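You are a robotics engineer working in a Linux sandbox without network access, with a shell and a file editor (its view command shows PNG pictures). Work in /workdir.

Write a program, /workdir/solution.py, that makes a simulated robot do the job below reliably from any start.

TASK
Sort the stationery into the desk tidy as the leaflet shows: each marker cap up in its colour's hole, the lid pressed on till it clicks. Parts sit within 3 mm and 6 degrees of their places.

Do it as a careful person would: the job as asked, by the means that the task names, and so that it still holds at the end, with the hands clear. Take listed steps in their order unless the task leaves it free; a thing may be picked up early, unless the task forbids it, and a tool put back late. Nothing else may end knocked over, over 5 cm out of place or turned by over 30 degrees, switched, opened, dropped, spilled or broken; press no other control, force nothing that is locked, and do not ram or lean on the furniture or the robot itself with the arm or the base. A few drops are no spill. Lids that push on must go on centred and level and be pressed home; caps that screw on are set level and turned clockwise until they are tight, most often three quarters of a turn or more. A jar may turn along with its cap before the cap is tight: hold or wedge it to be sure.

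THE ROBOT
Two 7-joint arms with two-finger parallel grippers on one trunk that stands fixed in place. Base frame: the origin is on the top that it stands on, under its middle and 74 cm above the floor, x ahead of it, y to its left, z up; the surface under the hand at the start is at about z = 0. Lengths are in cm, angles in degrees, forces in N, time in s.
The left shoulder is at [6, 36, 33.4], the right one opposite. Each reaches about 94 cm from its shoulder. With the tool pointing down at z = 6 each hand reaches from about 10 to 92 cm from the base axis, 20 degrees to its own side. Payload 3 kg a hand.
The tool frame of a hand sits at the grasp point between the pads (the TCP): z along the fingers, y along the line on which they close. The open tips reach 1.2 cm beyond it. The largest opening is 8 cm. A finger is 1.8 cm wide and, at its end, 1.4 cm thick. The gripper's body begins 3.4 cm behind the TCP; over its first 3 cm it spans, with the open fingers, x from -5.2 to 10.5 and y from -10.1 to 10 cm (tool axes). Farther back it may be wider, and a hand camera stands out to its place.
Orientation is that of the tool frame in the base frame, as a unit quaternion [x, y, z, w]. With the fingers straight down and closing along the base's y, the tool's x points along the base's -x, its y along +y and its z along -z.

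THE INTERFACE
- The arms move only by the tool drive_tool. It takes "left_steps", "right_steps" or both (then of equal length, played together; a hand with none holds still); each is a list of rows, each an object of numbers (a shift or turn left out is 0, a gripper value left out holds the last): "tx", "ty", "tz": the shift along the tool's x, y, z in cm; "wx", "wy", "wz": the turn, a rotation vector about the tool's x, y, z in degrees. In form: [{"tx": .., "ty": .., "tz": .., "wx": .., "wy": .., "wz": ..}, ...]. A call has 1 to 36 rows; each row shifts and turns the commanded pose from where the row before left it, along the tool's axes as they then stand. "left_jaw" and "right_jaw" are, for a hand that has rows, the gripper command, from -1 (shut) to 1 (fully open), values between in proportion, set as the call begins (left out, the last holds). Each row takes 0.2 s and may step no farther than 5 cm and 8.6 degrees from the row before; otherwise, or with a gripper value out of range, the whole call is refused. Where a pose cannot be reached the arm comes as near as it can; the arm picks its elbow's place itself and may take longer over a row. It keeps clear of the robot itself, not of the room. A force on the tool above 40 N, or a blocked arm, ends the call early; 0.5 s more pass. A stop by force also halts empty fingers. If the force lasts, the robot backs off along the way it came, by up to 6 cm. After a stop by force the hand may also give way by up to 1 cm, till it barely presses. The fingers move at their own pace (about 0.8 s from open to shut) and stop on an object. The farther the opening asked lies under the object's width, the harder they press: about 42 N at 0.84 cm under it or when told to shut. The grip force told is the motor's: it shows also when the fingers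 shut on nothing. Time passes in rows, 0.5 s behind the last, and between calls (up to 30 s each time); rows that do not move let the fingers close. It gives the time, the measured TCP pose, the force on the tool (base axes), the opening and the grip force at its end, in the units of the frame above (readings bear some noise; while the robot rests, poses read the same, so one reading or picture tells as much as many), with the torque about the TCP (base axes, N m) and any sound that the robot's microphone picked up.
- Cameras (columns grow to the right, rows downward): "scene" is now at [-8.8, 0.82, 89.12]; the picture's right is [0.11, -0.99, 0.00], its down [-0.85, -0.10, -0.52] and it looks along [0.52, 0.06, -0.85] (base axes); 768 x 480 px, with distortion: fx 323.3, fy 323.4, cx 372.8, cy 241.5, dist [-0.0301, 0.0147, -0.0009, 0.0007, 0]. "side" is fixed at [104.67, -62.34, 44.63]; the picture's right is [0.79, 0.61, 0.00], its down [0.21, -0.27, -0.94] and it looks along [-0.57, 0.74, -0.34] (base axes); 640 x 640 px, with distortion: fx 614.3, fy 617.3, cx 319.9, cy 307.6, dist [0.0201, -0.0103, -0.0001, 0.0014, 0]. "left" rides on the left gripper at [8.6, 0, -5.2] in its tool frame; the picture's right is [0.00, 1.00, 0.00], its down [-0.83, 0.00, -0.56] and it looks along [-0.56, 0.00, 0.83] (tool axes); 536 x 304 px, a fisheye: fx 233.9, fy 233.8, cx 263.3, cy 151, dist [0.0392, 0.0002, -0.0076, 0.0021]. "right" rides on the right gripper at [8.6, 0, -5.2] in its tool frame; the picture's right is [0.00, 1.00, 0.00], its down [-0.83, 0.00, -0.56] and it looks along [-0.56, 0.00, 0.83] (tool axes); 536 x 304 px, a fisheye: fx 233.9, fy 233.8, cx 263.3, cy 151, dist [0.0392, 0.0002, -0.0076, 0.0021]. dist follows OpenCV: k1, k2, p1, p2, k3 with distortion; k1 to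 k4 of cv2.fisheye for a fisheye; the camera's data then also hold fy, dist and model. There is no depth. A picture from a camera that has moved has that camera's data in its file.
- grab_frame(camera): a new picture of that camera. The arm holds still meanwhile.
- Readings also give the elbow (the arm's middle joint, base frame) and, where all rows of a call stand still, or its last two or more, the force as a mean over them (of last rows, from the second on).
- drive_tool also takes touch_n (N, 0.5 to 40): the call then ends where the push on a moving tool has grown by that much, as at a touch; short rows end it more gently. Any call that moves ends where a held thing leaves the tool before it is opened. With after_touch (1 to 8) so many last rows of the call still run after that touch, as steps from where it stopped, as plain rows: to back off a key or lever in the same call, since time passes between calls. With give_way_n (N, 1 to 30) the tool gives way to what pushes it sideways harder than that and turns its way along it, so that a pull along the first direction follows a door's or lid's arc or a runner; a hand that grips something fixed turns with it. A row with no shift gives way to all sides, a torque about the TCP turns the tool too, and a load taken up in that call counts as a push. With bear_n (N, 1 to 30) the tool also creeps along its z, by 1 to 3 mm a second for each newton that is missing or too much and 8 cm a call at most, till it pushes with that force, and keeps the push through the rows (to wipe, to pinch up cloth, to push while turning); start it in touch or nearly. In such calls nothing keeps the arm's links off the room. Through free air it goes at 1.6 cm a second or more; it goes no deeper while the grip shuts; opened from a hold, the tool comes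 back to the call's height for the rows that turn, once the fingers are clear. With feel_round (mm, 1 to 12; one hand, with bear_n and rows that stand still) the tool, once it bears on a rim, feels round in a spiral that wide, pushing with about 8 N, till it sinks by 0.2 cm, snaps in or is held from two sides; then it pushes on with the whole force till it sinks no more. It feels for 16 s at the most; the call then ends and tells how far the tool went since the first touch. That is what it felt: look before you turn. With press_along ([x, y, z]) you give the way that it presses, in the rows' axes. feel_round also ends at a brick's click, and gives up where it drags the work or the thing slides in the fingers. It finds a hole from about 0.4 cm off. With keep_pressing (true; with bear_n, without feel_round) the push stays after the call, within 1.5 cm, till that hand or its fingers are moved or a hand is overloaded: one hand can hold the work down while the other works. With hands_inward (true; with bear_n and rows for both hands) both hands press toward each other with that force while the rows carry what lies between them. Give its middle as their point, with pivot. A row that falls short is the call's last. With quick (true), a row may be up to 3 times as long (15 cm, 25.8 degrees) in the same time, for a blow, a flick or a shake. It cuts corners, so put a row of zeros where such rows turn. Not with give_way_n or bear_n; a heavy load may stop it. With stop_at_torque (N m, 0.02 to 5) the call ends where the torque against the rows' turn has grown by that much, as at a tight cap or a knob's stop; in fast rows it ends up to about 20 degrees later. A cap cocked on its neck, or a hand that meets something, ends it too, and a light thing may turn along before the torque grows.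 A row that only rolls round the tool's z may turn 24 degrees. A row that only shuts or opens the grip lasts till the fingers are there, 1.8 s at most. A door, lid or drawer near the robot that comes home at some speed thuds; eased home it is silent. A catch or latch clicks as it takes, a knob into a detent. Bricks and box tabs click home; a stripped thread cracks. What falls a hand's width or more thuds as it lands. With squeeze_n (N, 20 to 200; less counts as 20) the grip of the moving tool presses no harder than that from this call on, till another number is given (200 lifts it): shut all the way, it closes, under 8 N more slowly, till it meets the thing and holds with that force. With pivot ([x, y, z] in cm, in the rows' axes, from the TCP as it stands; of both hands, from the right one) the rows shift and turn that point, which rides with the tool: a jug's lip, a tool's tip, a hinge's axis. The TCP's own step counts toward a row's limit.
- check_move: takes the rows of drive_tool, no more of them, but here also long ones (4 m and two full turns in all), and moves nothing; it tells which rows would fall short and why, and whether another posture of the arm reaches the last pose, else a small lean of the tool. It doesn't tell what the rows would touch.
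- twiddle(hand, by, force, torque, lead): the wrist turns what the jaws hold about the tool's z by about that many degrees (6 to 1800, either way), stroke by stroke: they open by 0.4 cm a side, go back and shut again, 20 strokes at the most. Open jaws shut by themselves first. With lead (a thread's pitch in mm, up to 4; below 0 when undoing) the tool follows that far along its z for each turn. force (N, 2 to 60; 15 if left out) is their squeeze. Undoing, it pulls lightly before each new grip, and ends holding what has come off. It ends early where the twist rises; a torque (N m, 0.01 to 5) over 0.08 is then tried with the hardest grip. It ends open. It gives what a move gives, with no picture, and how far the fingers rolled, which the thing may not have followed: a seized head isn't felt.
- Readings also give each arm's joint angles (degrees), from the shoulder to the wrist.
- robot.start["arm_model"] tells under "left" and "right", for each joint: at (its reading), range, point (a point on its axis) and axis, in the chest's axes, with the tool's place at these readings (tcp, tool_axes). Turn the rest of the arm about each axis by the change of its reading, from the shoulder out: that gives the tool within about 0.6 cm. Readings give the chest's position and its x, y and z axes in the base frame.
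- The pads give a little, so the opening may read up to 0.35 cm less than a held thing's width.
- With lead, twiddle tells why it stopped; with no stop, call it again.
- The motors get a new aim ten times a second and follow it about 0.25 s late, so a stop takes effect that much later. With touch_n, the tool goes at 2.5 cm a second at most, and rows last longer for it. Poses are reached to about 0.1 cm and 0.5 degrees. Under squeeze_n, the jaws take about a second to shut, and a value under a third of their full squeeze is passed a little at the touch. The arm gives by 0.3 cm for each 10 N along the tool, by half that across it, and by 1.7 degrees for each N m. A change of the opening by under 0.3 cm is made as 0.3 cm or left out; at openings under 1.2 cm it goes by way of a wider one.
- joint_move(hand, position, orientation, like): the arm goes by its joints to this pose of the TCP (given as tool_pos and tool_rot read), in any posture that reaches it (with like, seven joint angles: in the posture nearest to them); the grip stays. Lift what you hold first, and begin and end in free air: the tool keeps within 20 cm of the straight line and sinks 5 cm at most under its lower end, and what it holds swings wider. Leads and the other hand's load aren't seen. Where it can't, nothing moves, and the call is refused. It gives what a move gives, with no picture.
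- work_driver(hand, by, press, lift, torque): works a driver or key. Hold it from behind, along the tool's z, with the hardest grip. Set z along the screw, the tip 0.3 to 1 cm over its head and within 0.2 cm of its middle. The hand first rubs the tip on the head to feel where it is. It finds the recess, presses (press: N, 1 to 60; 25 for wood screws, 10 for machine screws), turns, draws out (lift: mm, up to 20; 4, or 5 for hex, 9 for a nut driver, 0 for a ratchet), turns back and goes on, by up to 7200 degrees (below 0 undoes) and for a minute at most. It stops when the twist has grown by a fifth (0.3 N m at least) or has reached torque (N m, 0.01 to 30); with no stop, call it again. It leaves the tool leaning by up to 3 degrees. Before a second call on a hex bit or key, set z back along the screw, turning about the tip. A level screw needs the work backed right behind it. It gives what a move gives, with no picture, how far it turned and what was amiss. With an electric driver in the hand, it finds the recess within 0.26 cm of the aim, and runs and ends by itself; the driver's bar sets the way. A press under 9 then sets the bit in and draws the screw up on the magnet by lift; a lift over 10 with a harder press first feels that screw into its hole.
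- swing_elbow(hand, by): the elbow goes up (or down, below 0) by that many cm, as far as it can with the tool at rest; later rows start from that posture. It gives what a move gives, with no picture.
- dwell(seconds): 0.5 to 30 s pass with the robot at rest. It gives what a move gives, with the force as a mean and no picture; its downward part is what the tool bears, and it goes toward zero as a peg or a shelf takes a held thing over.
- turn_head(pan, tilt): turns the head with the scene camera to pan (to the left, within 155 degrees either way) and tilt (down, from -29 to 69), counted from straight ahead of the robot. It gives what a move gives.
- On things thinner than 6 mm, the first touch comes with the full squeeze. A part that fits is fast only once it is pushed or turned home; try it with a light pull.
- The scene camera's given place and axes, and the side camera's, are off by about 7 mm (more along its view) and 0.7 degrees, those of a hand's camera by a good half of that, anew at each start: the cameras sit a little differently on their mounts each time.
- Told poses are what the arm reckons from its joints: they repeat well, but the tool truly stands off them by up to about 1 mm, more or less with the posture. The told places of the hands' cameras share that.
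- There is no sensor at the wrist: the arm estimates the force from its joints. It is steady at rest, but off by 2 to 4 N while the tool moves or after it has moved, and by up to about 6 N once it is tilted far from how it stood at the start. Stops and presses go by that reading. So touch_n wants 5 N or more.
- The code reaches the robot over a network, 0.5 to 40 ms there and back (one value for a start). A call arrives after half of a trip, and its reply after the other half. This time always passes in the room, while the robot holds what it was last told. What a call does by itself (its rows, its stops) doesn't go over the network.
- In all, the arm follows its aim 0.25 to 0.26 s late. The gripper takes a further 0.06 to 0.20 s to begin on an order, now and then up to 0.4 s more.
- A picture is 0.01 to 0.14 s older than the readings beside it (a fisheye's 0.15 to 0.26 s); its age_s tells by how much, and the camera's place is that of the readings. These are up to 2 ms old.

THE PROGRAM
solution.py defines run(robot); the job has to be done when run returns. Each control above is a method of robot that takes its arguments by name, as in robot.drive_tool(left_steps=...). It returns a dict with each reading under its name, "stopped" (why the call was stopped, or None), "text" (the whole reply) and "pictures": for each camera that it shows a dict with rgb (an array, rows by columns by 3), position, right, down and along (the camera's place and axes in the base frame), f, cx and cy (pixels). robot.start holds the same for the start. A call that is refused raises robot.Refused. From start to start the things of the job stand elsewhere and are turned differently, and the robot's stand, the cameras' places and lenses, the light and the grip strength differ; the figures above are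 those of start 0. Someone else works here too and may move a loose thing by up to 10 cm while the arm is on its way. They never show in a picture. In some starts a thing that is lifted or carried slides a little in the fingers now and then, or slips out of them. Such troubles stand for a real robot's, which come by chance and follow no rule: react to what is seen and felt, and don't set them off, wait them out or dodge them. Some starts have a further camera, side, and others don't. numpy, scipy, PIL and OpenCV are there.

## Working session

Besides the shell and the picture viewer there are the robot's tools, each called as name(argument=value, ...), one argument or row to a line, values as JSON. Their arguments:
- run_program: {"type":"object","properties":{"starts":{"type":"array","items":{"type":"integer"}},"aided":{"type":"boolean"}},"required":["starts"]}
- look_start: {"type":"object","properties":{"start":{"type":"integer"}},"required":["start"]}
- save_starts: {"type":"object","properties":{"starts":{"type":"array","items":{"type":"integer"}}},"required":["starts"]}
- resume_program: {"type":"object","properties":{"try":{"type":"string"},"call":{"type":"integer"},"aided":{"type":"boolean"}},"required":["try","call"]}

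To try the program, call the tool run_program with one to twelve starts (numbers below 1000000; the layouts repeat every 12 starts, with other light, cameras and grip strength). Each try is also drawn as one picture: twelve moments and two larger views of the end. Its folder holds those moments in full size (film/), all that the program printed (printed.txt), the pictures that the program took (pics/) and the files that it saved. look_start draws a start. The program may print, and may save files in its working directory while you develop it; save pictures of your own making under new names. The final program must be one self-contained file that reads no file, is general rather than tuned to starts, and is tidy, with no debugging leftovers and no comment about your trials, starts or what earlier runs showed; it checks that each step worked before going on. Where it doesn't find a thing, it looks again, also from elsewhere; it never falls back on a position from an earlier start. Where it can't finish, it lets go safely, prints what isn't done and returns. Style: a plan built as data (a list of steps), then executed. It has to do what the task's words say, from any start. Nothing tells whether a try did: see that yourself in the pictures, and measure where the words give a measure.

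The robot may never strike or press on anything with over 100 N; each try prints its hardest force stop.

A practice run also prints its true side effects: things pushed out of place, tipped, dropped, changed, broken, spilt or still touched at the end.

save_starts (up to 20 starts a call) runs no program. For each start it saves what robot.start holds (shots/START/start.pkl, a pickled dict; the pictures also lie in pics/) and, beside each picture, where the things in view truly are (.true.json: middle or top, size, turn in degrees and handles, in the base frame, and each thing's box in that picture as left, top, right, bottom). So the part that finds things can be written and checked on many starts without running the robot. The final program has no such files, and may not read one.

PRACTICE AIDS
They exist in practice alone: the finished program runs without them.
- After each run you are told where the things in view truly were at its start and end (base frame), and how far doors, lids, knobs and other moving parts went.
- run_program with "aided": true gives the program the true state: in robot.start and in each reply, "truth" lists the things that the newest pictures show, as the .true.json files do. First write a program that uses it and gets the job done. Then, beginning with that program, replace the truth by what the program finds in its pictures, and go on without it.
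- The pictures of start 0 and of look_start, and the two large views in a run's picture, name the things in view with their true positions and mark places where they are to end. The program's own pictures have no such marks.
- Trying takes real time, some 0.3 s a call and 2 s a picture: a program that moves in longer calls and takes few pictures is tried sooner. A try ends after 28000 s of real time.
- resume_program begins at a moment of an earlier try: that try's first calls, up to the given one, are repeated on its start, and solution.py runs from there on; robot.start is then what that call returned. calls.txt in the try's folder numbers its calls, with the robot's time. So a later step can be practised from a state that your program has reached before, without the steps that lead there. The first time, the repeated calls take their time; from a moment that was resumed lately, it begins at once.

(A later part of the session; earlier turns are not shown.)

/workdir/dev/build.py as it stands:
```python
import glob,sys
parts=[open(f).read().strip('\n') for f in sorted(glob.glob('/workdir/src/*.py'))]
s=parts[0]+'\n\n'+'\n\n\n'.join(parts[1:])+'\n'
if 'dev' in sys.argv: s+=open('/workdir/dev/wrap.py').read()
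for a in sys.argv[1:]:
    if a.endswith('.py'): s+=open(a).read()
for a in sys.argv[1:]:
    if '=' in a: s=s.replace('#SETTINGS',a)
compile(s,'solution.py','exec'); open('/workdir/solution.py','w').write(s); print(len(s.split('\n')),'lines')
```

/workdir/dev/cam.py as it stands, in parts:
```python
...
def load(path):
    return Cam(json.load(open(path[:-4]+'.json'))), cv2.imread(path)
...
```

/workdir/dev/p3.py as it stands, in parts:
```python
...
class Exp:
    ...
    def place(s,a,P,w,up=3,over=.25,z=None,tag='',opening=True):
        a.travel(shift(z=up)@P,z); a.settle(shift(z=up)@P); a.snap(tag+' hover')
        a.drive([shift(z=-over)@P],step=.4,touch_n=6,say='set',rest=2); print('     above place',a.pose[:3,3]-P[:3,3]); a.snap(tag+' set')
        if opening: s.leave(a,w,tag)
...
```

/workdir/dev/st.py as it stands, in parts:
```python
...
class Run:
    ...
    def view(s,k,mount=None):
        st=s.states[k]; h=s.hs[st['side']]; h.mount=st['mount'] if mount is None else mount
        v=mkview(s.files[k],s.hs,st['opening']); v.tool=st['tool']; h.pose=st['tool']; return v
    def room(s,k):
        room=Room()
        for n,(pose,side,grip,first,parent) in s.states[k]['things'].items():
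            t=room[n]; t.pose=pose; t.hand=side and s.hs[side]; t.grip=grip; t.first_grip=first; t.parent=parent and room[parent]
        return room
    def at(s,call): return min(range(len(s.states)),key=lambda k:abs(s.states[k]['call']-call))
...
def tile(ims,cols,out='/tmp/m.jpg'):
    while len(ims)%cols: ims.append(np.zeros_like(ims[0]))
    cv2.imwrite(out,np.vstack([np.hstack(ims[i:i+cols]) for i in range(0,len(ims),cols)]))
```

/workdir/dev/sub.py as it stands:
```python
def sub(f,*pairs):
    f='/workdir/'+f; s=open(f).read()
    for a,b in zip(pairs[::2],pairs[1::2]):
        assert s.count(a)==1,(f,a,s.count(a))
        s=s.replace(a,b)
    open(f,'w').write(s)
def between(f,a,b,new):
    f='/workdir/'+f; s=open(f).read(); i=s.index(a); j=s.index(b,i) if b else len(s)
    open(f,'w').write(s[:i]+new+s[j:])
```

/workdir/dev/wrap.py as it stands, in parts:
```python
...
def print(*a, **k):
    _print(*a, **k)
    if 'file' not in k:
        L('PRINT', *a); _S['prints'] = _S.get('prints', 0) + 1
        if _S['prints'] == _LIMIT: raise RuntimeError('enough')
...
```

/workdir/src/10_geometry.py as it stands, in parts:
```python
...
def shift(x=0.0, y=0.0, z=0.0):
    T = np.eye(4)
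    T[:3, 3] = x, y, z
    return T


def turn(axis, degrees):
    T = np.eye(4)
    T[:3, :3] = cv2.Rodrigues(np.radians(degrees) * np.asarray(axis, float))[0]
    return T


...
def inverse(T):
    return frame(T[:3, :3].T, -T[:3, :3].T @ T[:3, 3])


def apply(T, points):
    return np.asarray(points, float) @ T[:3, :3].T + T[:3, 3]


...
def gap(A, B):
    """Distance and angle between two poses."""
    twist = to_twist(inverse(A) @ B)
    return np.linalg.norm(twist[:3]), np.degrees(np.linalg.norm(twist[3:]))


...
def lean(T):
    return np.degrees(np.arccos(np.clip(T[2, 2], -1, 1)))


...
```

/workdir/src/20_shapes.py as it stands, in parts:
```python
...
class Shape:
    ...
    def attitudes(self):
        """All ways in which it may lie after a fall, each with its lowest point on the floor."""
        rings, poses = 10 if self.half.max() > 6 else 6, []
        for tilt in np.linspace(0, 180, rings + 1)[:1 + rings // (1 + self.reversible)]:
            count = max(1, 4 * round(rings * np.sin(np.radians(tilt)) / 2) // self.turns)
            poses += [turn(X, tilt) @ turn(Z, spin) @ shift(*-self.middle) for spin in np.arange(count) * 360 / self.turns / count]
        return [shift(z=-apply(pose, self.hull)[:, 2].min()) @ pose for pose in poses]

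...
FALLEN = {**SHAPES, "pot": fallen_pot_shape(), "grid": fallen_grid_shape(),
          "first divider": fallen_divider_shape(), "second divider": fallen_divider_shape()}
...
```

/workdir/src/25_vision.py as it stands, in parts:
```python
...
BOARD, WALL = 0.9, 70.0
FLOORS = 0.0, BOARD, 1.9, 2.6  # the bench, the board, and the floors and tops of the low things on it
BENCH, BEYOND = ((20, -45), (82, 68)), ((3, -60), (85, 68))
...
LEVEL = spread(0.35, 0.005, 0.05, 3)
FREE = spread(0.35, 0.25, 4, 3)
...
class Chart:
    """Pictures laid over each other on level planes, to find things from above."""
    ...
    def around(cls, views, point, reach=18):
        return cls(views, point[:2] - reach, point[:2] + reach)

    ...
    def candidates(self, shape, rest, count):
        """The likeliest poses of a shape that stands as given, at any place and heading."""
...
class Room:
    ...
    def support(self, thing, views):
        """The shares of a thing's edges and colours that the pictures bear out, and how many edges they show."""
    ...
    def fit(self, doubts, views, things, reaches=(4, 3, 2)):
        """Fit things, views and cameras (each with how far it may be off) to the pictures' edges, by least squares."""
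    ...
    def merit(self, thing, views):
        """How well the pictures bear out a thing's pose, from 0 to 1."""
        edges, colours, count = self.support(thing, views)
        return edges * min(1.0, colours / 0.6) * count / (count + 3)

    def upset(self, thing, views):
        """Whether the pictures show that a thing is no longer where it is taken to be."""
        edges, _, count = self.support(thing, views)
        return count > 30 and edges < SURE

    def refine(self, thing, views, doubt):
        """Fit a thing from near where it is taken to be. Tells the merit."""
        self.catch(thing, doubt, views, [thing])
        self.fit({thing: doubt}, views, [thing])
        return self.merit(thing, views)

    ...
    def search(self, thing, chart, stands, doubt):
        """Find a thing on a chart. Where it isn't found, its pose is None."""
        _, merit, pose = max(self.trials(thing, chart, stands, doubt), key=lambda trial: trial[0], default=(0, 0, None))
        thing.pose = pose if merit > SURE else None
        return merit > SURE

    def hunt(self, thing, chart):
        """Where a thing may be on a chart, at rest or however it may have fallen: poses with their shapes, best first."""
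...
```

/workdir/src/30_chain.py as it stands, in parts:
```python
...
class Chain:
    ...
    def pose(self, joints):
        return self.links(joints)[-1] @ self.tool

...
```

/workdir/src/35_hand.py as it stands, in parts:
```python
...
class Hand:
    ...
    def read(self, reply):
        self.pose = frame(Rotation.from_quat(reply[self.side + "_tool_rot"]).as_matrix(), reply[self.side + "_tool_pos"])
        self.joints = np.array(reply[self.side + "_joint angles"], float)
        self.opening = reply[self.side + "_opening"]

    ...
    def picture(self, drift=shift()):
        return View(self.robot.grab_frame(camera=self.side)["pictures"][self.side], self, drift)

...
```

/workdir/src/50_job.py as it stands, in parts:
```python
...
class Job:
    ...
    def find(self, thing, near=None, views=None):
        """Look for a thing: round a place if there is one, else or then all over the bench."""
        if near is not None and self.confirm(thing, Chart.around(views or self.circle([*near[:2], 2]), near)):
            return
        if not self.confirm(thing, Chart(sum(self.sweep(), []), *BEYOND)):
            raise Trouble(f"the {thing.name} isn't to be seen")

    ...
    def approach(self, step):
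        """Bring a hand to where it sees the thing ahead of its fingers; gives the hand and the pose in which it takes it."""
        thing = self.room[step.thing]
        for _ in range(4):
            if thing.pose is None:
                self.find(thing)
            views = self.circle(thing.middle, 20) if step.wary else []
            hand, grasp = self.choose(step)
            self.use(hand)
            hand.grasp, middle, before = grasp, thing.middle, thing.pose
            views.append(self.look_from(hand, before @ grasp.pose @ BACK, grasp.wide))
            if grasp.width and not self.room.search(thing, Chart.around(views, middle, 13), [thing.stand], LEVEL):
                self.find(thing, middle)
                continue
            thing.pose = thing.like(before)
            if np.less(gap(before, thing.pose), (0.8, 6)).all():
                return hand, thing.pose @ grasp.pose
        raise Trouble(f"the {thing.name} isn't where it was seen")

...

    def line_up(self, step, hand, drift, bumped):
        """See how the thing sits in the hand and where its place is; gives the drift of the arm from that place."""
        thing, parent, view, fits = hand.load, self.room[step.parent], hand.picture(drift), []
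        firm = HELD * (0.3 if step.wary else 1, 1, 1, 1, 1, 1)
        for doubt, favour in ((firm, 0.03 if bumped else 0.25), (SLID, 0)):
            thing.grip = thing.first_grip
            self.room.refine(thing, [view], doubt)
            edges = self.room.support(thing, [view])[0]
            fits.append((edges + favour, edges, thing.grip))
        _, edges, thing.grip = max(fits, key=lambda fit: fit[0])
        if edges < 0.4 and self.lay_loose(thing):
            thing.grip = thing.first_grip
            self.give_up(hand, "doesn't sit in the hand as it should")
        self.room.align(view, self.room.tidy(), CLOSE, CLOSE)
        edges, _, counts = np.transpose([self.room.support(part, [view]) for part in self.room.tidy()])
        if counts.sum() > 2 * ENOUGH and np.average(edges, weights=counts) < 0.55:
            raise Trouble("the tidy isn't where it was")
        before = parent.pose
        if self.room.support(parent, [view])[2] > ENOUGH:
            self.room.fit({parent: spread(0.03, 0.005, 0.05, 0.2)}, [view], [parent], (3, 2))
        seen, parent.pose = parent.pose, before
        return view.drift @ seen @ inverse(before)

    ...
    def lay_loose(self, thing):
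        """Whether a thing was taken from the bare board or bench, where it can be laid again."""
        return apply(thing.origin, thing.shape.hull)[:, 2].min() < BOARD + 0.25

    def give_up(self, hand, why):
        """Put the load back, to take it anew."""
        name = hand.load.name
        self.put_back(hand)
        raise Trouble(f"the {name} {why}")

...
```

View /tmp/m.jpg

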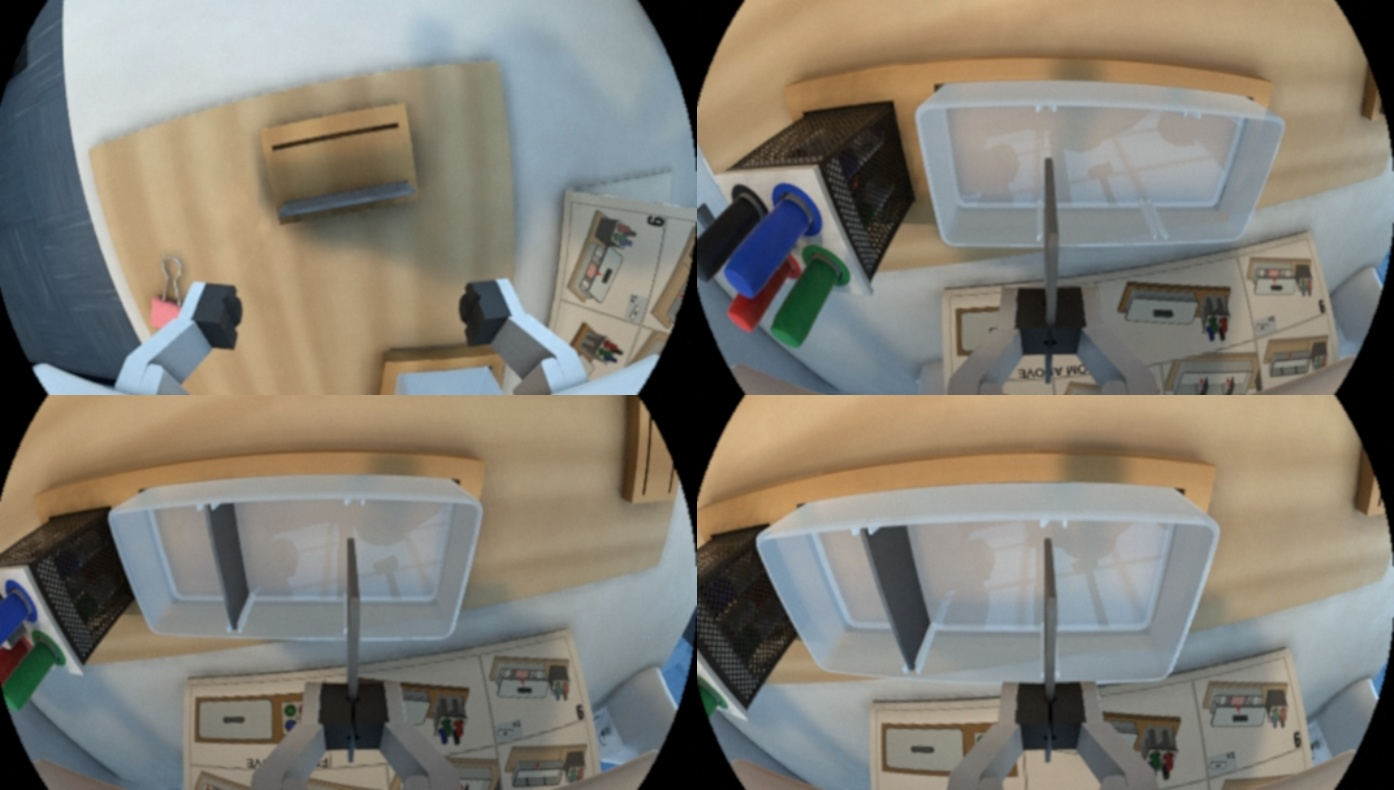

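```bash
cd /workdir && cat > dev/t42.py <<'E'
exec(open('/workdir/dev/st.py').read())
import re,collections
HELD = np.r_[0.08, 0.02, 0.05, np.radians([0.7, 0.15, 0.15])]
SLID = np.r_[0.5, 0.02, 0.5, np.radians([0.7, 7, 0.3])]
res=[]
for run in sorted(glob.glob('/workdir/runs/02[0-4]_*'))[int(sys.argv[1])::2]:
    if not os.path.exists(run+'/states.pkl'): continue
    r=Run(os.path.basename(run)); step=None; n=0
    for l in open(run+'/log.txt'):
        if '=====' in l: step=l.split('=====')[1].strip()
        if 'jaws 0 ' in l: n=0
        if ' lower ' in l: n+=10
        m=re.search(r'^\s*(\d+).*line_up grip \[(.*?)\] \[(.*?)\] TRUE d\[(.*?)\]',l)
        if m:
            n+=1
            if n>2: continue
            k=r.at(int(m.group(1))); room=r.room(k); t=room[step]; v=r.view(k); st=r.states[k]
            if not t.hand: continue
            d=np.array(m.group(4).split(),float); R=st['tool'][:3,:3]
            true=R.T@(apply(st['tool']@st['fitted'],t.shape.middle)-d-apply(st['tool']@t.first_grip,t.shape.middle))
            firm=HELD*(0.3 if 'divider' in step or 'case' in step else 1,1,1,1,1,1)
            out=[]
            down=-R[2]*(1,0,1)
            for doubt,start in ((firm,0),(firm+np.r_[0.45*np.abs(down),0,0,0],0.9),(SLID,0)):
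                t.grip=shift(*start*down)@t.first_grip; room.refine(t,[v],doubt); e,c,cnt=room.support(t,[v])
                out.append((e,c,apply(t.grip,t.shape.middle)-apply(t.first_grip,t.shape.middle)))
            res.append((run[-12:],int(m.group(1)),step,n,true,down,out))
pickle.dump(res,open('/tmp/t42_%s.pkl'%sys.argv[1],'wb'))
E
for k in 0 1; do OMP_NUM_THREADS=1 python3 dev/t42.py $k & done; wait
cat > dev/t43.py <<'E'
import pickle,numpy as np,collections
np.set_printoptions(precision=2,suppress=True)
res=pickle.load(open('/tmp/t42_0.pkl','rb'))+pickle.load(open('/tmp/t42_1.pkl','rb'))
by=collections.defaultdict(list)
for r in res: by[r[2].split()[-1]].append(r)
for k,rs in by.items():
    print(k,len(rs))
    for run,call,step,n,true,down,out in rs:
        sunk=out[1][2]@down
        if np.linalg.norm(true)>.45 or (abs(sunk)>.25 and out[1][0]>out[0][0]-0.08): print('  ',run,call,n,'true',true,'firm %.2f %.2f'%out[0][:2],'sunk %.2f %.2f'%out[1][:2],out[1][2],'slid %.2f %.2f'%out[2][:2],out[2][2])
E
python3 dev/t43.py
```

```text
pot 48
   022_start164 133 1 true [ 0.14 -0.01 -0.12] firm 0.85 0.93 sunk 0.83 0.93 [ 0.78 -0.13  0.41] slid 0.92 0.93 [ 0.1  -0.1  -0.21]
   022_start164 139 2 true [ 0.18  0.05 -0.08] firm 0.78 0.93 sunk 0.91 0.89 [ 0.87 -0.11  0.48] slid 0.89 0.91 [ 0.85 -0.13  0.39]
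   022_start166 214 1 true [-0.06 -0.08 -0.09] firm 0.82 0.84 sunk 0.79 0.80 [ 0.06 -0.06 -0.29] slid 0.81 0.80 [ 0.07 -0.05 -0.26]
   024_start180 87 1 true [-0.09  0.04 -0.14] firm 0.76 0.78 sunk 0.88 0.78 [-0.18 -0.05 -0.28] slid 0.87 0.77 [-0.17 -0.02 -0.25]
   024_start180 93 2 true [-0.17  0.03 -0.12] firm 0.70 0.80 sunk 0.84 0.83 [-0.14 -0.06  1.21] slid 0.91 0.76 [-0.16 -0.04 -0.28]
   024_start182 81 1 true [0.02 0.09 0.01] firm 0.84 0.92 sunk 0.79 0.92 [ 0.07  0.03 -0.26] slid 0.84 0.92 [ 0.05  0.03 -0.14]
   024_start184 82 1 true [-0.01  0.08 -0.  ] firm 0.82 0.90 sunk 0.78 0.86 [ 0.03  0.03 -0.26] slid 0.81 0.89 [-0.    0.04 -0.12]
   024_start186 83 2 true [0.13 0.08 1.66] firm 0.53 0.77 sunk 0.70 0.94 [0.17 0.01 1.52] slid 0.73 0.95 [ 0.22 -0.03  1.28]
   024_start190 84 1 true [ 0.06  0.01 -0.08] firm 0.79 0.90 sunk 0.80 0.88 [ 0.01  0.04 -0.35] slid 0.82 0.89 [-0.    0.05 -0.21]
   024_start190 90 2 true [0.09 0.02 0.01] firm 0.80 0.87 sunk 0.82 0.89 [-0.02  0.01  1.28] slid 0.80 0.87 [ 0.01  0.02 -0.14]
   020_start161 81 1 true [-0.01 -0.   -0.13] firm 0.74 0.93 sunk 0.76 0.94 [ 0.04  0.02 -0.42] slid 0.80 0.95 [ 0.04  0.02 -0.31]
   020_start161 87 2 true [-0.06  0.03 -0.12] firm 0.75 0.90 sunk 0.75 0.92 [ 0.01 -0.02 -0.28] slid 0.78 0.93 [ 0.02 -0.02 -0.24]
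   024_start185 84 2 true [-0.03  0.   -0.07] firm 0.81 0.94 sunk 0.79 0.90 [ 0.08 -0.08 -0.27] slid 0.87 0.90 [ 0.06 -0.05 -0.22]
   024_start189 79 1 true [-0.05  0.11 -0.03] firm 0.86 0.88 sunk 0.85 0.90 [ 0.    0.04 -0.32] slid 0.86 0.87 [-0.02  0.04 -0.2 ]
   024_start189 85 2 true [-0.09  0.1  -0.03] firm 0.83 0.92 sunk 0.85 0.91 [0.01 0.06 1.02] slid 0.84 0.92 [ 0.02  0.05 -0.17]
   024_start191 84 2 true [-0.03  0.01 -0.05] firm 0.83 0.92 sunk 0.78 0.89 [-0.02 -0.12  1.57] slid 0.84 0.92 [-0.06 -0.09 -0.21]
grid 36
   024_start186 307 1 true [ 0.01 -0.05  0.45] firm 0.89 0.66 sunk 0.88 0.66 [ 0.03 -0.    0.37] slid 0.90 0.65 [ 0.02 -0.    0.37]
   024_start186 313 2 true [ 0.   -0.05  0.41] firm 0.80 0.63 sunk 0.91 0.62 [0.03 0.02 0.37] slid 0.91 0.62 [0.02 0.02 0.37]
marker 122
   020_start154 317 1 true [ 0.04  0.02 -0.03] firm 0.88 0.41 sunk 0.95 0.41 [ 0.2  -0.05 -0.17] slid 0.95 0.41 [ 0.31 -0.04 -0.16]
   024_start182 226 1 true [ 0.07 -0.01 -0.01] firm 0.93 0.45 sunk 0.95 0.45 [ 0.27 -0.03 -0.06] slid 0.95 0.46 [ 0.41 -0.02 -0.09]
   024_start184 179 1 true [ 0.01  0.06 -0.01] firm 0.95 0.23 sunk 0.98 0.23 [ 0.19 -0.03 -0.26] slid 0.96 0.23 [ 0.31 -0.03 -0.26]
   024_start184 236 1 true [0.04 0.13 0.02] firm 0.86 0.46 sunk 0.89 0.46 [ 0.21 -0.09 -0.18] slid 0.91 0.45 [ 0.34 -0.09 -0.21]
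   024_start186 412 1 true [0.15 0.05 0.  ] firm 0.88 0.37 sunk 0.89 0.37 [ 0.33  0.08 -0.08] slid 0.89 0.37 [ 0.24  0.08 -0.09]
   024_start186 418 2 true [ 0.21  0.01 -0.07] firm 0.92 0.21 sunk 0.92 0.22 [ 0.27  0.06 -0.05] slid 0.93 0.21 [ 0.35  0.06 -0.08]
   024_start188 221 1 true [ 0.2  -0.06  0.04] firm 0.97 0.51 sunk 0.98 0.51 [ 0.18  0.   -0.21] slid 0.95 0.49 [-0.07 -0.   -0.23]
   024_start188 268 1 true [0.1  0.04 0.02] firm 0.95 0.74 sunk 0.95 0.75 [ 0.22  0.03 -0.16] slid 0.99 0.74 [ 0.4   0.03 -0.16]
   024_start190 222 1 true [ 0.02 -0.04 -0.  ] firm 0.95 0.32 sunk 0.93 0.32 [ 0.22 -0.04 -0.14] slid 0.94 0.32 [ 0.31 -0.04 -0.15]
   020_start161 339 1 true [ 0.11 -0.02 -0.07] firm 0.89 0.37 sunk 0.92 0.37 [ 0.23 -0.03 -0.1 ] slid 0.92 0.37 [ 0.27 -0.03 -0.11]
   024_start181 167 1 true [0.07 0.07 0.03] firm 0.92 0.43 sunk 0.94 0.43 [ 0.26 -0.05 -0.2 ] slid 0.95 0.43 [ 0.24 -0.04 -0.2 ]
   024_start181 223 1 true [ 0.04 -0.02 -0.02] firm 0.95 0.42 sunk 0.97 0.42 [ 0.24 -0.05 -0.1 ] slid 0.96 0.41 [ 0.09 -0.05 -0.11]
   024_start187 315 1 true [-0.16 -0.04  0.57] firm 0.54 0.28 sunk 0.74 0.32 [-0.69 -0.03  0.46] slid 0.95 0.31 [ 0.06 -0.05  0.38]
   024_start187 317 2 true [-0.11 -0.08  0.51] firm 0.66 0.17 sunk 0.79 0.17 [-0.68 -0.03  0.43] slid 0.94 0.13 [ 0.13 -0.02  0.36]
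   024_start189 176 1 true [ 0.05 -0.02 -0.03] firm 0.94 0.35 sunk 0.98 0.35 [ 0.2  -0.03 -0.21] slid 0.99 0.35 [ 0.32 -0.03 -0.22]
   024_start191 374 1 true [-0.07  0.04  0.29] firm 0.85 0.90 sunk 0.87 0.90 [-0.31  0.01  0.18] slid 0.97 0.90 [ 0.28 -0.01  0.22]
   024_start191 377 2 true [-0.11  0.01  0.34] firm 0.82 0.63 sunk 0.89 0.62 [-0.36  0.    0.16] slid 0.98 0.64 [ 0.04 -0.01  0.2 ]
case 42
   024_start188 377 1 true [-5.63  0.   -0.17] firm 0.67 0.82 sunk 0.70 0.82 [-0.01 -0.03 -0.05] slid 0.72 0.82 [ 0.25 -0.03 -0.03]
   024_start188 380 2 true [-5.64  0.05 -1.78] firm 0.75 0.55 sunk 0.80 0.62 [ 0.   -0.04  0.99] slid 0.74 0.48 [-0.96 -0.03 -0.23]
   024_start187 402 1 true [-0.08  0.15  0.29] firm 1.00 0.93 sunk 1.00 0.93 [0.01 0.03 0.25] slid 1.00 0.93 [-0.01  0.01  0.29]
   024_start187 408 2 true [-0.04  0.14  0.26] firm 0.88 0.96 sunk 0.86 0.95 [0.01 0.03 0.28] slid 0.95 0.95 [ 0.14 -0.    0.28]
   024_start189 418 2 true [ 0.14  0.03 -0.13] firm 0.81 0.96 sunk 0.92 0.97 [ 0.02  0.1  -0.29] slid 0.89 0.96 [-0.19 -0.04 -0.  ]
block 62
   022_start166 1635 1 true [ 0.12 -0.05  0.49] firm 0.27 0.83 sunk 0.94 0.98 [ 0.04 -0.    0.42] slid 0.97 0.98 [ 0.03 -0.01  0.43]
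   022_start166 1641 2 true [ 0.12 -0.01  0.46] firm 0.38 0.82 sunk 1.00 0.98 [0.06 0.03 0.44] slid 1.00 0.98 [0.05 0.03 0.44]
clip 58
   024_start190 726 2 true [-0.16 -0.07  0.15] firm 0.87 0.97 sunk 0.85 0.97 [-0.34 -0.05  0.03] slid 0.90 0.97 [-0.43 -0.05  0.05]
   024_start189 661 1 true [-0.07 -0.01  0.13] firm 0.87 0.97 sunk 0.93 0.97 [-0.28 -0.01  0.09] slid 0.94 0.97 [-0.32 -0.01  0.04]
lid 28
   020_start160 1076 1 true [-0.09 -0.04  1.19] firm 0.26 0.91 sunk 0.92 0.89 [-0.03 -0.09  1.1 ] slid 0.89 0.90 [-0.03 -0.04  1.1 ]
   020_start160 1081 2 true [-0.08  0.01  1.15] firm 0.30 0.94 sunk 0.93 0.96 [-0.04 -0.08  1.05] slid 0.83 0.95 [-0.73 -0.05  1.06]
   024_start181 764 2 true [ 0.07  0.02 -0.06] firm 0.84 0.92 sunk 0.93 0.91 [-0.07 -0.04  0.26] slid 0.89 0.92 [0.1  0.02 0.02]
divider 56
   022_start164 948 1 true [0.03 0.02 0.05] firm 1.00 0.60 sunk 1.00 0.93 [ 0.53 -0.06  1.29] slid 1.00 0.60 [ 0.12 -0.07 -0.14]
   022_start164 951 2 true [ 0.12 -0.01  0.  ] firm 1.00 0.60 sunk 1.00 0.90 [ 0.39 -0.08  0.9 ] slid 0.99 0.60 [-0.16 -0.07 -0.03]
   022_start164 1087 2 true [ 0.07  0.06 -0.05] firm 1.00 0.60 sunk 1.00 0.90 [ 0.34 -0.04  0.8 ] slid 1.00 0.60 [-0.02 -0.03 -0.09]
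   022_start166 941 2 true [-0.05  0.02 -0.08] firm 0.45 0.46 sunk 0.94 0.40 [ 0.42 -0.18  1.52] slid 0.81 0.47 [ 0.07 -0.11 -0.37]
   024_start182 462 2 true [-0.15 -0.03 -0.03] firm 0.85 0.65 sunk 0.83 0.68 [0.02 0.02 1.04] slid 0.90 0.68 [-0.13  0.01 -0.01]
   024_start182 517 1 true [-0.2  -0.06  0.09] firm 0.79 0.66 sunk 0.87 0.71 [0.04 0.01 0.87] slid 0.87 0.71 [-0.17  0.    0.01]
   024_start182 520 2 true [-0.22  0.05  0.05] firm 0.82 0.71 sunk 0.80 0.76 [0.   0.03 1.23] slid 0.89 0.75 [-0.23  0.01  0.12]
   024_start184 468 2 true [0.02 0.01 0.03] firm 0.94 0.93 sunk 0.88 0.96 [0.01 0.07 1.42] slid 0.95 0.93 [-0.    0.06  0.03]
   024_start184 523 1 true [-0.05  0.04  0.07] firm 0.94 0.93 sunk 0.93 0.95 [0.01 0.06 0.85] slid 0.95 0.92 [ 0.03  0.07 -0.08]
   024_start185 464 1 true [-0.1  -0.07  0.05] firm 0.94 0.90 sunk 0.87 0.92 [-0.01  0.05  0.6 ] slid 1.00 0.91 [ 0.11  0.04 -0.36]
   024_start185 468 2 true [-0.04  0.04  0.01] firm 0.96 0.89 sunk 0.88 0.93 [0.   0.07 1.3 ] slid 1.00 0.89 [-0.01  0.07 -0.21]
   024_start185 522 1 true [-0.09  0.02 -0.05] firm 0.95 0.93 sunk 0.98 0.95 [0.   0.06 0.74] slid 1.00 0.92 [ 0.03  0.05 -0.27]
   024_start185 527 2 true [-0.02 -0.02  0.01] firm 0.98 0.88 sunk 0.95 0.93 [0.01 0.04 1.13] slid 1.00 0.86 [-0.03  0.03 -0.16]
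   024_start187 526 1 true [ 0.09 -0.05  0.7 ] firm 0.43 0.77 sunk 0.69 0.84 [ 0.04 -0.    0.93] slid 0.80 0.81 [ 0.39 -0.02  0.18]
   024_start187 530 2 true [ 0.1  -0.05  0.69] firm 0.36 0.77 sunk 0.68 0.83 [0.06 0.06 0.91] slid 0.57 0.77 [ 0.77 -0.   -0.59]
   024_start187 858 1 true [-0.18 -0.03  0.03] firm 1.00 0.91 sunk 0.93 0.96 [0.62 0.06 0.71] slid 1.00 0.90 [-0.26  0.04  0.08]
   024_start187 864 2 true [-0.23 -0.08  0.05] firm 1.00 0.92 sunk 0.96 0.97 [0.72 0.09 0.78] slid 1.00 0.92 [ 0.04  0.09 -0.11]
   024_start189 477 1 true [ 0.   -0.04  0.52] firm 0.89 0.92 sunk 1.00 0.89 [-0.03  0.05  0.5 ] slid 1.00 0.89 [0.01 0.03 0.43]
   024_start189 483 2 true [0.01 0.01 0.42] firm 1.00 0.91 sunk 1.00 0.90 [-0.03  0.07  0.43] slid 0.99 0.92 [-0.12  0.04  0.62]
```

```bash
cd /workdir && python3 - <<'E'
import pickle,numpy as np
S=pickle.load(open('runs/024_start187/states.pkl','rb')); last=None
for s in S:
    b=[t for t in s['truth'] if t['name']=='bamboo base']
    if b and (last is None or np.abs(np.subtract(b[0]['centre'],last)).max()>.15): print(s['call'],b[0]['centre'],b[0]['yaw']); last=b[0]['centre']
E
awk '$1>=790 && $1<=860' runs/024_start187/log.txt | cut -c1-200
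```

```text
7 [45.0, 15.3, 1.8] -103.0
833 [47.0, 19.4, 1.8] -103.0
 792 1372.6    travel right [ 57. -45.  32.] via 32 [  0  -4 -10 125  -1  59  -9] dev 7 elbow 27.1
 795 1380.2    travel left [43.92  7.69 13.03] via 32 [ 17  20  18 124  -1  63  14] dev 9 elbow 9.1
 796 1382.9    jaws 5 4.96 [43.97  7.76 13.02]
 797 1382.9   search second divider True [42.77  6.14  4.32] y-24.0 l89.6 [(1.43, 0.79), (1.38, 0.79), (1.0, 0.46), (1.02, 0.49)] TRUE d[ 0.03 -0.07 -0.06] dy-4.0 tilt91
 797 1382.9  approach [42.77  6.14  4.32] y-24.0 l89.6 [0. 0. 0. 0. 0. 0.] TRUE d[ 0.03 -0.07 -0.06] dy-4.0 tilt91
 805 1395.6    jaws 0 3.81 [41.26  8.88  6.77]
 807 1398.2  hand over
 810 1410.5    travel left [60.07 11.6  42.52] via 43 [   4    8    8  100   41   82 -118] dev 3 elbow 16.9
 813 1416.6    travel right [ 59.62 -13.57  43.62] via 44 [  7   9  -1 100  53  92   2] dev 5 elbow 24.6
 822 1432.4    jaws 0 0.24 [55.   -2.88 35.93]
 823 1434.3    jaws 5 5.0 [56.61  2.67 32.19]
 826 1438.6  handed over right [-0.    3.22  3.72] [ 0.   -0.71 -0.71] [55.   -2.88 35.93]
 829 1447.7    travel left [57. 51. 32.] via 42 [-10  -2  -6 123  -1  59 -16] dev 1 elbow 12.4
 832 1458.9    travel right [49.03  5.41 13.93] via 36 [  22   42   16   89   22   82 -141] dev 0 elbow 10.4
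 833 1458.9 PRINT second divider: the tidy isn't where it was
 838 1471.6    travel right [ 57. -45.  32.] via 32 [  4  -4 -14 126  -1  59  -9] dev 11 elbow 27.2
 841 1477.6    travel left [45.88 15.41 17.44] via 32 [ 10   8  14 132   8  61  19] dev 7 elbow 7.4
 842 1479.8    jaws 8 7.99 [45.94 15.4  17.43]
 846 1485.0    travel left [45.07 14.58 17.44] via 17 [ 14   6  20 136 -21  57 -31] dev 10 elbow 10.7
 850 1490.6    travel left [44.1  15.23 17.44] via 17 [ 12  -6  16 155 -45  21 -91] dev 6 elbow 6.5
 851 1490.6   search base True [46.92 19.6   0.9 ] y-103.0 l0.0 [(0.72, 0.34), (1.04, 0.71), (0.45, 0.16), (0.4, 0.11)] TRUE d[-0.08  0.2  -0.  ] dy0.0 tilt0
 854 1501.1    travel left [57. 51. 32.] via 32 [-12  -2  -4 123   0  59 -16] dev 0 elbow 12.4
 857 1511.5    travel right [50.77  9.46 13.83] via 32 [  22   49   18   78   20   85 -136] dev 1 elbow 10.3
 858 1511.5   line_up grip [-0.05  0.02  0.02 -0.35  0.01 -0.01] [1.   0.91 6.  ] TRUE d[ 0.11 -0.09 -0.14] dy0.0 tilt1 | parent [ 0.72  0.97 64.  ] TRUE d[-0.11  0.09  0.  ] dy-0.1 tilt0 drift [ 0.12
```

```bash
cd /workdir && python3 - <<'E'
exec(open('dev/sub.py').read())
sub('src/50_job.py',
'''            if grasp.width and not self.room.search(thing, Chart.around(views, middle, 13), [thing.stand], LEVEL):
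                self.find(thing, middle)
                continue
''','''            if grasp.width:
                self.room.search(thing, Chart.around(views, middle, 13), [thing.stand], LEVEL)
                if thing.pose is None or self.room.upset(thing, views[-1:]):
                    self.find(thing, middle)
                    continue
''',
'''    def line_up(self, step, hand, drift, bumped):
        """See how the thing sits in the hand and where its place is; gives the drift of the arm from that place."""
        thing, parent, view, fits = hand.load, self.room[step.parent], hand.picture(drift), []
        firm = HELD * (0.3 if step.wary else 1, 1, 1, 1, 1, 1)
        for doubt, favour in ((firm, 0.03 if bumped else 0.25), (SLID, 0)):
            thing.grip = thing.first_grip
            self.room.refine(thing, [view], doubt)
            edges = self.room.support(thing, [view])[0]
            fits.append((edges + favour, edges, thing.grip))
        _, edges, thing.grip = max(fits, key=lambda fit: fit[0])
        if edges < 0.4 and self.lay_loose(thing):
            thing.grip = thing.first_grip
            self.give_up(hand, "doesn't sit in the hand as it should")
''','''    def check_grip(self, step, hand, view, bumped):
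        """See whether the load sits as it was taken, has sunk by its weight or has swung; one far off is taken anew."""
        thing, fits, down = hand.load, [], -hand.pose[2, :3] * (1, 0, 1)
        firm = HELD * (0.3 if step.wary else 1, 1, 1, 1, 1, 1)
        sunk = firm + np.r_[0.45 * np.abs(down), 0, 0, 0]
        for depth, doubt, handicap in ((0, firm, 0), (0.9, sunk, 0.18), (0, SLID, 0.03 if bumped else 0.3)):
            thing.grip = shift(*depth * down) @ thing.first_grip
            self.room.refine(thing, [view], doubt)
            edges, colours, _ = self.room.support(thing, [view])
            fits.append((edges + 0.3 * colours - handicap, edges, thing.grip))
        _, edges, thing.grip = max(fits, key=lambda fit: fit[0])
        distance, angle = gap(inverse(thing.first_grip), inverse(thing.grip))
        if (edges < 0.4 or distance > 0.8 or angle > 12) and self.lay_loose(thing):
            thing.grip = thing.first_grip
            self.give_up(hand, "doesn't sit in the hand as it should")

    def line_up(self, step, hand, drift, bumped):
        """See how the thing sits in the hand and where its place is; gives the drift of the arm from that place."""
        parent, view = self.room[step.parent], hand.picture(drift)
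        self.check_grip(step, hand, view, bumped)
''')
E
cat > dev/t43.py <<'E'
import pickle,numpy as np,collections,sys
np.set_printoptions(precision=2,suppress=True)
res=pickle.load(open('/tmp/t42_0.pkl','rb'))+pickle.load(open('/tmp/t42_1.pkl','rb'))
H=[float(x) for x in sys.argv[1:3]]; W=float(sys.argv[3])
for run,call,step,n,true,down,out in sorted(res,key=lambda r:r[2]):
    sc=np.array([o[0]+W*o[1]-h for o,h in zip(out,[0,*H])]); k=sc.argmax()
    if k or np.linalg.norm(true)>.35 or sc[1:].max()>sc[0]-.06: print(step,run,call,n,'true',true,'pick',k,out[k][2],sc-sc[0])
E
python3 dev/t43.py 0.18 0.3 0.3
```

```text
black marker 024_start187 315 1 true [-0.16 -0.04  0.57] pick 2 [ 0.06 -0.05  0.38] [0.   0.04 0.12]
black marker 024_start187 317 2 true [-0.11 -0.08  0.51] pick 0 [-0.16 -0.05 -0.14] [ 0.   -0.05 -0.04]
black marker 024_start191 377 2 true [-0.11  0.01  0.34] pick 0 [ 0.1  -0.02 -0.02] [ 0.   -0.12 -0.14]
case 024_start188 377 1 true [-5.63  0.   -0.17] pick 0 [-0.   -0.03 -0.04] [ 0.   -0.15 -0.25]
case 024_start188 380 2 true [-5.64  0.05 -1.78] pick 0 [ 0.   -0.04 -0.05] [ 0.   -0.11 -0.33]
case 021_start163 100 2 true [-0.02  0.08 -0.04] pick 1 [ 0.03  0.1  -0.14] [ 0.    0.07 -0.01]
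first divider 022_start166 941 2 true [-0.05  0.02 -0.08] pick 1 [ 0.42 -0.18  1.52] [0.   0.3  0.07]
first divider 024_start189 477 1 true [ 0.   -0.04  0.52] pick 0 [-0.01  0.03  0.07] [ 0.   -0.08 -0.2 ]
first divider 024_start189 483 2 true [0.01 0.01 0.42] pick 0 [0.08 0.07 0.2 ] [ 0.   -0.18 -0.31]
first memo block 022_start166 1635 1 true [ 0.12 -0.05  0.49] pick 1 [ 0.04 -0.    0.42] [0.   0.54 0.44]
first memo block 022_start166 1641 2 true [ 0.12 -0.01  0.46] pick 1 [0.06 0.03 0.44] [0.   0.48 0.37]
green clip 024_start185 704 1 true [ 0.23  0.07 -0.01] pick 0 [ 0.13 -0.01 -0.02] [ 0.   -0.   -0.13]
grid 024_start186 307 1 true [ 0.01 -0.05  0.45] pick 0 [ 0.04 -0.    0.35] [ 0.   -0.19 -0.3 ]
grid 024_start186 313 2 true [ 0.   -0.05  0.41] pick 0 [0.1  0.05 0.26] [ 0.   -0.08 -0.19]
lid 020_start160 1076 1 true [-0.09 -0.04  1.19] pick 1 [-0.03 -0.09  1.1 ] [0.   0.48 0.33]
lid 020_start160 1081 2 true [-0.08  0.01  1.15] pick 1 [-0.04 -0.08  1.05] [0.   0.45 0.23]
lid 024_start185 757 2 true [ 0.12  0.   -0.09] pick 0 [-0.12  0.05 -0.12] [ 0.   -0.05 -0.17]
pot 024_start180 87 1 true [-0.09  0.04 -0.14] pick 0 [-0.19 -0.02 -0.08] [ 0.   -0.05 -0.19]
pot 024_start180 93 2 true [-0.17  0.03 -0.12] pick 0 [-0.18 -0.04 -0.13] [ 0.   -0.03 -0.11]
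pot 024_start186 83 2 true [0.13 0.08 1.66] pick 1 [0.17 0.01 1.52] [ 0.    0.04 -0.04]
second divider 022_start166 1166 1 true [0.39 0.03 0.21] pick 0 [ 0.04 -0.06  0.12] [ 0.   -0.18 -0.3 ]
second divider 022_start166 1170 2 true [0.34 0.05 0.2 ] pick 0 [ 0.05 -0.08  0.18] [ 0.   -0.17 -0.3 ]
second divider 024_start187 526 1 true [ 0.09 -0.05  0.7 ] pick 1 [ 0.04 -0.    0.93] [0.   0.1  0.08]
second divider 024_start187 530 2 true [ 0.1  -0.05  0.69] pick 1 [0.06 0.06 0.91] [ 0.    0.16 -0.09]
```

```bash
cd /workdir && python3 - <<'E'
exec(open('dev/sub.py').read())
sub('src/50_job.py','(0.9, sunk, 0.18), (0, SLID, 0.03 if bumped else 0.3)','(0.9, sunk, 0.17), (0, SLID, 0.03 if bumped else 0.28)')
E
awk '$1>=622 && $1<=797' runs/024_start187/log.txt | grep -v "travel\|jaws" | cut -c1-220; python3 - <<'E'
import cv2,numpy as np,glob
fs=sorted(glob.glob('/workdir/runs/024_start187/o[67]*_confirm*.jpg')); print(fs)
ims=[cv2.resize(cv2.imread(f),None,fx=.85,fy=.85) for f in fs[:4]]
while len(ims)%2: ims.append(0*ims[0])
cv2.imwrite('/tmp/m.jpg',np.vstack([np.hstack(ims[i:i+2]) for i in range(0,len(ims),2)]))
E
```

```text
 622 1028.5   line_up grip [ 0.05 -0.02  0.53 -0.49 11.47 -0.21] [ 0.99  0.72 12.  ] TRUE d[ 1.16 -0.33  0.24] dy-0.2 tilt23 | parent [ 0.98  0.81 82.  ] TRUE d[ 0.    0.05 -0.07] dy0.7 tilt0 drift [-0.03 -0.12  0.09 -0.
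 628 1036.1    stop stopped in row 3 (right hand): the held thing left the tool; the commanded pose is now the measured one [] [42.96, 6.22, 11.34] [0.8, 0.1, 1.0] 0.0 [6.2, 31.7, 40.4, 118.9, -9.0, 44.6, -116.9]
 628 1036.1 PRINT second divider: stopped in row 3 (right hand): the held thing left the tool; the commanded pose is now the measured one
 645 1065.4   hunt second divider [(array([46.2, 19.4,  2.6]), 30), (array([24.6, 18.1,  2.4]), 4), (array([44.9, 14.5,  4.5]), 23)] [(1.47, 0.93)]
 680 1131.4   confirm second divider True [46.06 21.44  0.59] y76.8 l24.2 TRUE d[ 1.45  6.65 -1.93] dy-0.2 tilt0
 680 1131.4   hunt second divider [(array([46.1, 19.4,  2.6]), 29), (array([45.1, 14.5,  4.5]), 23), (array([45.4, 17.1,  3. ]), 51)] [(1.47, 0.93)]
 692 1158.4 PRINT second divider: there is no way to take the second divider to its place
 706 1183.1   hunt second divider [(array([31.8,  4.8,  6.9]), 52), (array([30.6, 22.8,  2.9]), 57), (array([30.4, 16.7,  3. ]), 56)] [(1.41, 0.88)]
 721 1217.1  choose second divider left 64 [-0.    0.23  3.85] 0.2 tilt 38 [ 23.  17.  15. 140.  36.  51. -90.]
 729 1248.3   search second divider False None [(0.91, 0.37), (0.86, 0.37), (0.76, 0.29), (0.76, 0.3)] 
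 744 1277.3    joint_move right [ 45.31   3.99  17.66 140.7  -38.25  39.2  -66.25]
 746 1279.2   hunt second divider [(array([45.2, 17.5,  2.8]), 94), (array([43.5,  7.9,  4.4]), 89), (array([45.5, 14.6,  4.5]), 28)] [(1.53, 0.97)]
 777 1342.3   confirm second divider True [42.77  6.13  4.32] y-23.9 l89.5 TRUE d[ 0.03 -0.07 -0.06] dy-3.9 tilt91
 789 1362.0  choose second divider left 261 [ 1.05 -3.3   1.95] 3.9 tilt 25 [ 26.  23.   9. 129.   2.  53.  12.]
 797 1382.9   search second divider True [42.77  6.14  4.32] y-24.0 l89.6 [(1.43, 0.79), (1.38, 0.79), (1.0, 0.46), (1.02, 0.49)] TRUE d[ 0.03 -0.07 -0.06] dy-4.0 tilt91
 797 1382.9  approach [42.77  6.14  4.32] y-24.0 l89.6 [0. 0. 0. 0. 0. 0.] TRUE d[ 0.03 -0.07 -0.06] dy-4.0 tilt91
['/workdir/runs/024_start187/o680_confirmseconddivider.jpg', '/workdir/runs/024_start187/o777_confirmseconddivider.jpg']
```

View /tmp/m.jpg

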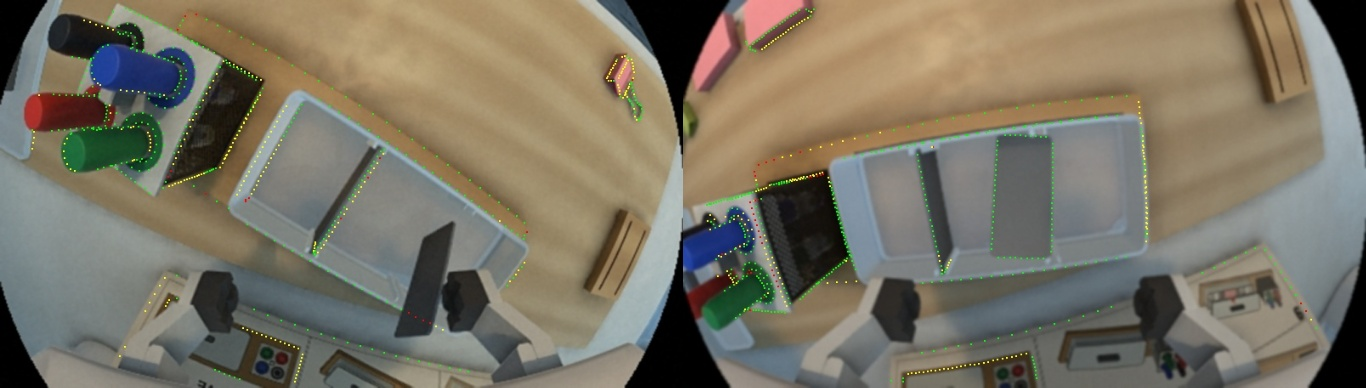

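```bash
cd /workdir && python3 - <<'E'
exec(open('dev/sub.py').read())
sub('src/25_vision.py','FLOORS = 0.0, BOARD, 1.9, 2.6  # the bench, the board, and the floors and tops of the low things on it',
 'FLOORS = 0.0, BOARD, 1.9, 2.6, 6.5  # the bench, the board, the floors and tops of the low things on it, and the rim of the case')
E
cat > dev/t44.py <<'E'
exec(open('/workdir/dev/st.py').read())
r=Run('024_start187'); k=r.at(645); room=r.room(k); t=room['second divider']; vs=[r.view(j) for j in (k-2,k-1,k)]
print([x for x in r.states[k]['truth'] if x['name']=='divider'], room['case'].pose[:3,3])
t.pose=None
for p,h in room.hunt(t,Chart.around(vs,np.array([43,6,4.]))):
    t.pose,t.shape=p,h; print(t.middle,lean(p),room.support(t,vs),room.merit(t,vs))
E
OMP_NUM_THREADS=1 python3 dev/t44.py
```

```text
[{'name': 'divider', 'centre': [44.6, 14.0, 4.3], 'size': [0.2, 8.5, 3.9], 'yaw': -103.0, 'tilt': 0, 'foot_top_z': [2.3, 6.2]}, {'name': 'divider', 'centre': [41.5, 6.7, 6.6], 'size': [0.2, 8.5, 3.9], 'yaw': -102.0, 'tilt': 45, 'foot_top_z': [2.2, 11.0]}] [43.91 10.36  1.83]
[46.   19.5   2.66] 31.389519373967882 (np.float64(0.9728134750586556), np.float64(0.9529156286140968), 62) 0.9279143915944099
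[45.59 17.52  2.59] 35.67462599925804 (np.float64(0.9011107225822438), np.float64(0.9866666666666667), 91) 0.8723518697338744
[44.65 15.87  5.9 ] 97.7654573715682 (np.float64(0.7518417109924053), np.float64(0.9826258778572083), 167) 0.7385739160925393
```

```bash
cd /workdir && cat > dev/t44.py <<'E'
exec(open('/workdir/dev/st.py').read())
r=Run('024_start187'); k=r.at(645); room=r.room(k); t=room['second divider']; vs=[r.view(j) for j in (k-2,k-1,k)]
t.shape=FALLEN[t.name]
for a in (45,-45):
    t.pose=shift(41.5,6.7,6.6)@turn(Z,-102)@turn(X,a)@shift(z=-1.95); room.refine(t,vs,FREE); print(t.middle,room.support(t,vs),room.merit(t,vs))
ch=Chart.around(vs,np.array([43,6,4.])); t.pose=None
stands=[shift(z=z)@q for q in t.shape.attitudes() for z in (BOARD,2.3)]; print(len(stands))
g=sorted((g for s in stands for g in ch.candidates(t.shape,s,6)),key=lambda g:-g[0])
for n,(l,p) in enumerate(g[:200]):
    if np.linalg.norm(apply(p,t.shape.middle)-(41.5,6.7,6.6))<2.5 or n<3: print(n,round(l,2),apply(p,t.shape.middle),p[:3,0])
tile([cv2.resize(v.rgb[...,::-1],None,fx=.85,fy=.85) for v in vs],3)
E
OMP_NUM_THREADS=1 python3 dev/t44.py
```

```text
[41.77  6.44  6.72] (np.float64(0.5764170137830891), np.float64(0.976767080209472), 172) 0.5665355792610933
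[41.51  6.65  6.57] (np.float64(0.9064220863759292), np.float64(0.991304347826087), 177) 0.8913150516029971
30
0 1.18 [45.7 17.7  2.4] [0. 0. 1.]
1 1.18 [45.7 17.7  2.4] [-0. -0.  1.]
2 1.14 [45.7  17.7   1.96] [-0.09 -0.49  0.87]
```

View /tmp/m.jpg

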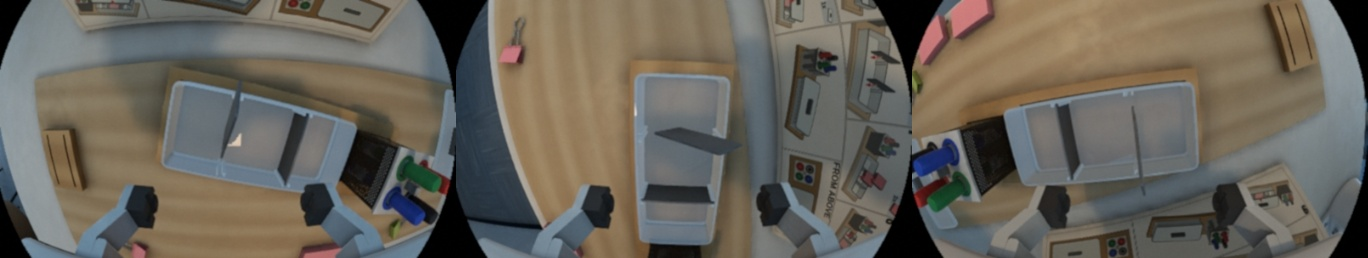

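```bash
cd /workdir && python3 dev/build.py dev && python3 -c "import ast;ast.parse(open('solution.py').read())" && cat dev/sm.py
```

```text
1903 lines
import sys,re,glob
for pat in sys.argv[1:]:
  for f in sorted(glob.glob('/workdir/runs/%s*/log.txt'%pat)):
    out=[]
    for l in open(f):
        w=l.split()
        if len(w)<3: continue
        if w[2]=='=====': out.append('| '+''.join(x[:3] for x in w[3:5]))
        elif w[2]=='lower':
            z=float(re.findall(r'(-?[\d.]+)\s*\]',l)[-1]); out.append(('ok' if w[3]=='True' else 'X')+('c' if w[5]!='1' else '')+('%.1f'%z if w[3]!='True' else ''))
        elif w[2]=='seated' and 'False' in l: m=re.search(r'False (\d) \[\s*([\d.]+)',l); out.append('S%s:%s'%m.groups())
        elif w[2]=='PRINT' and 'not in its' not in l and 'Everything' not in l: out.append('!%s(%s)'%(w[0],l.split(': ',1)[-1][:45].strip()))
        elif w[2]=='search' and 'False' in l: out.append('lost')
        elif 'Traceback' in l: out.append('CRASH')
    s=' '.join(out); s=re.sub(r'\| \w+ ok (?=\|)','. ',s+' |')
    print(f.split('/')[-2],s)
```

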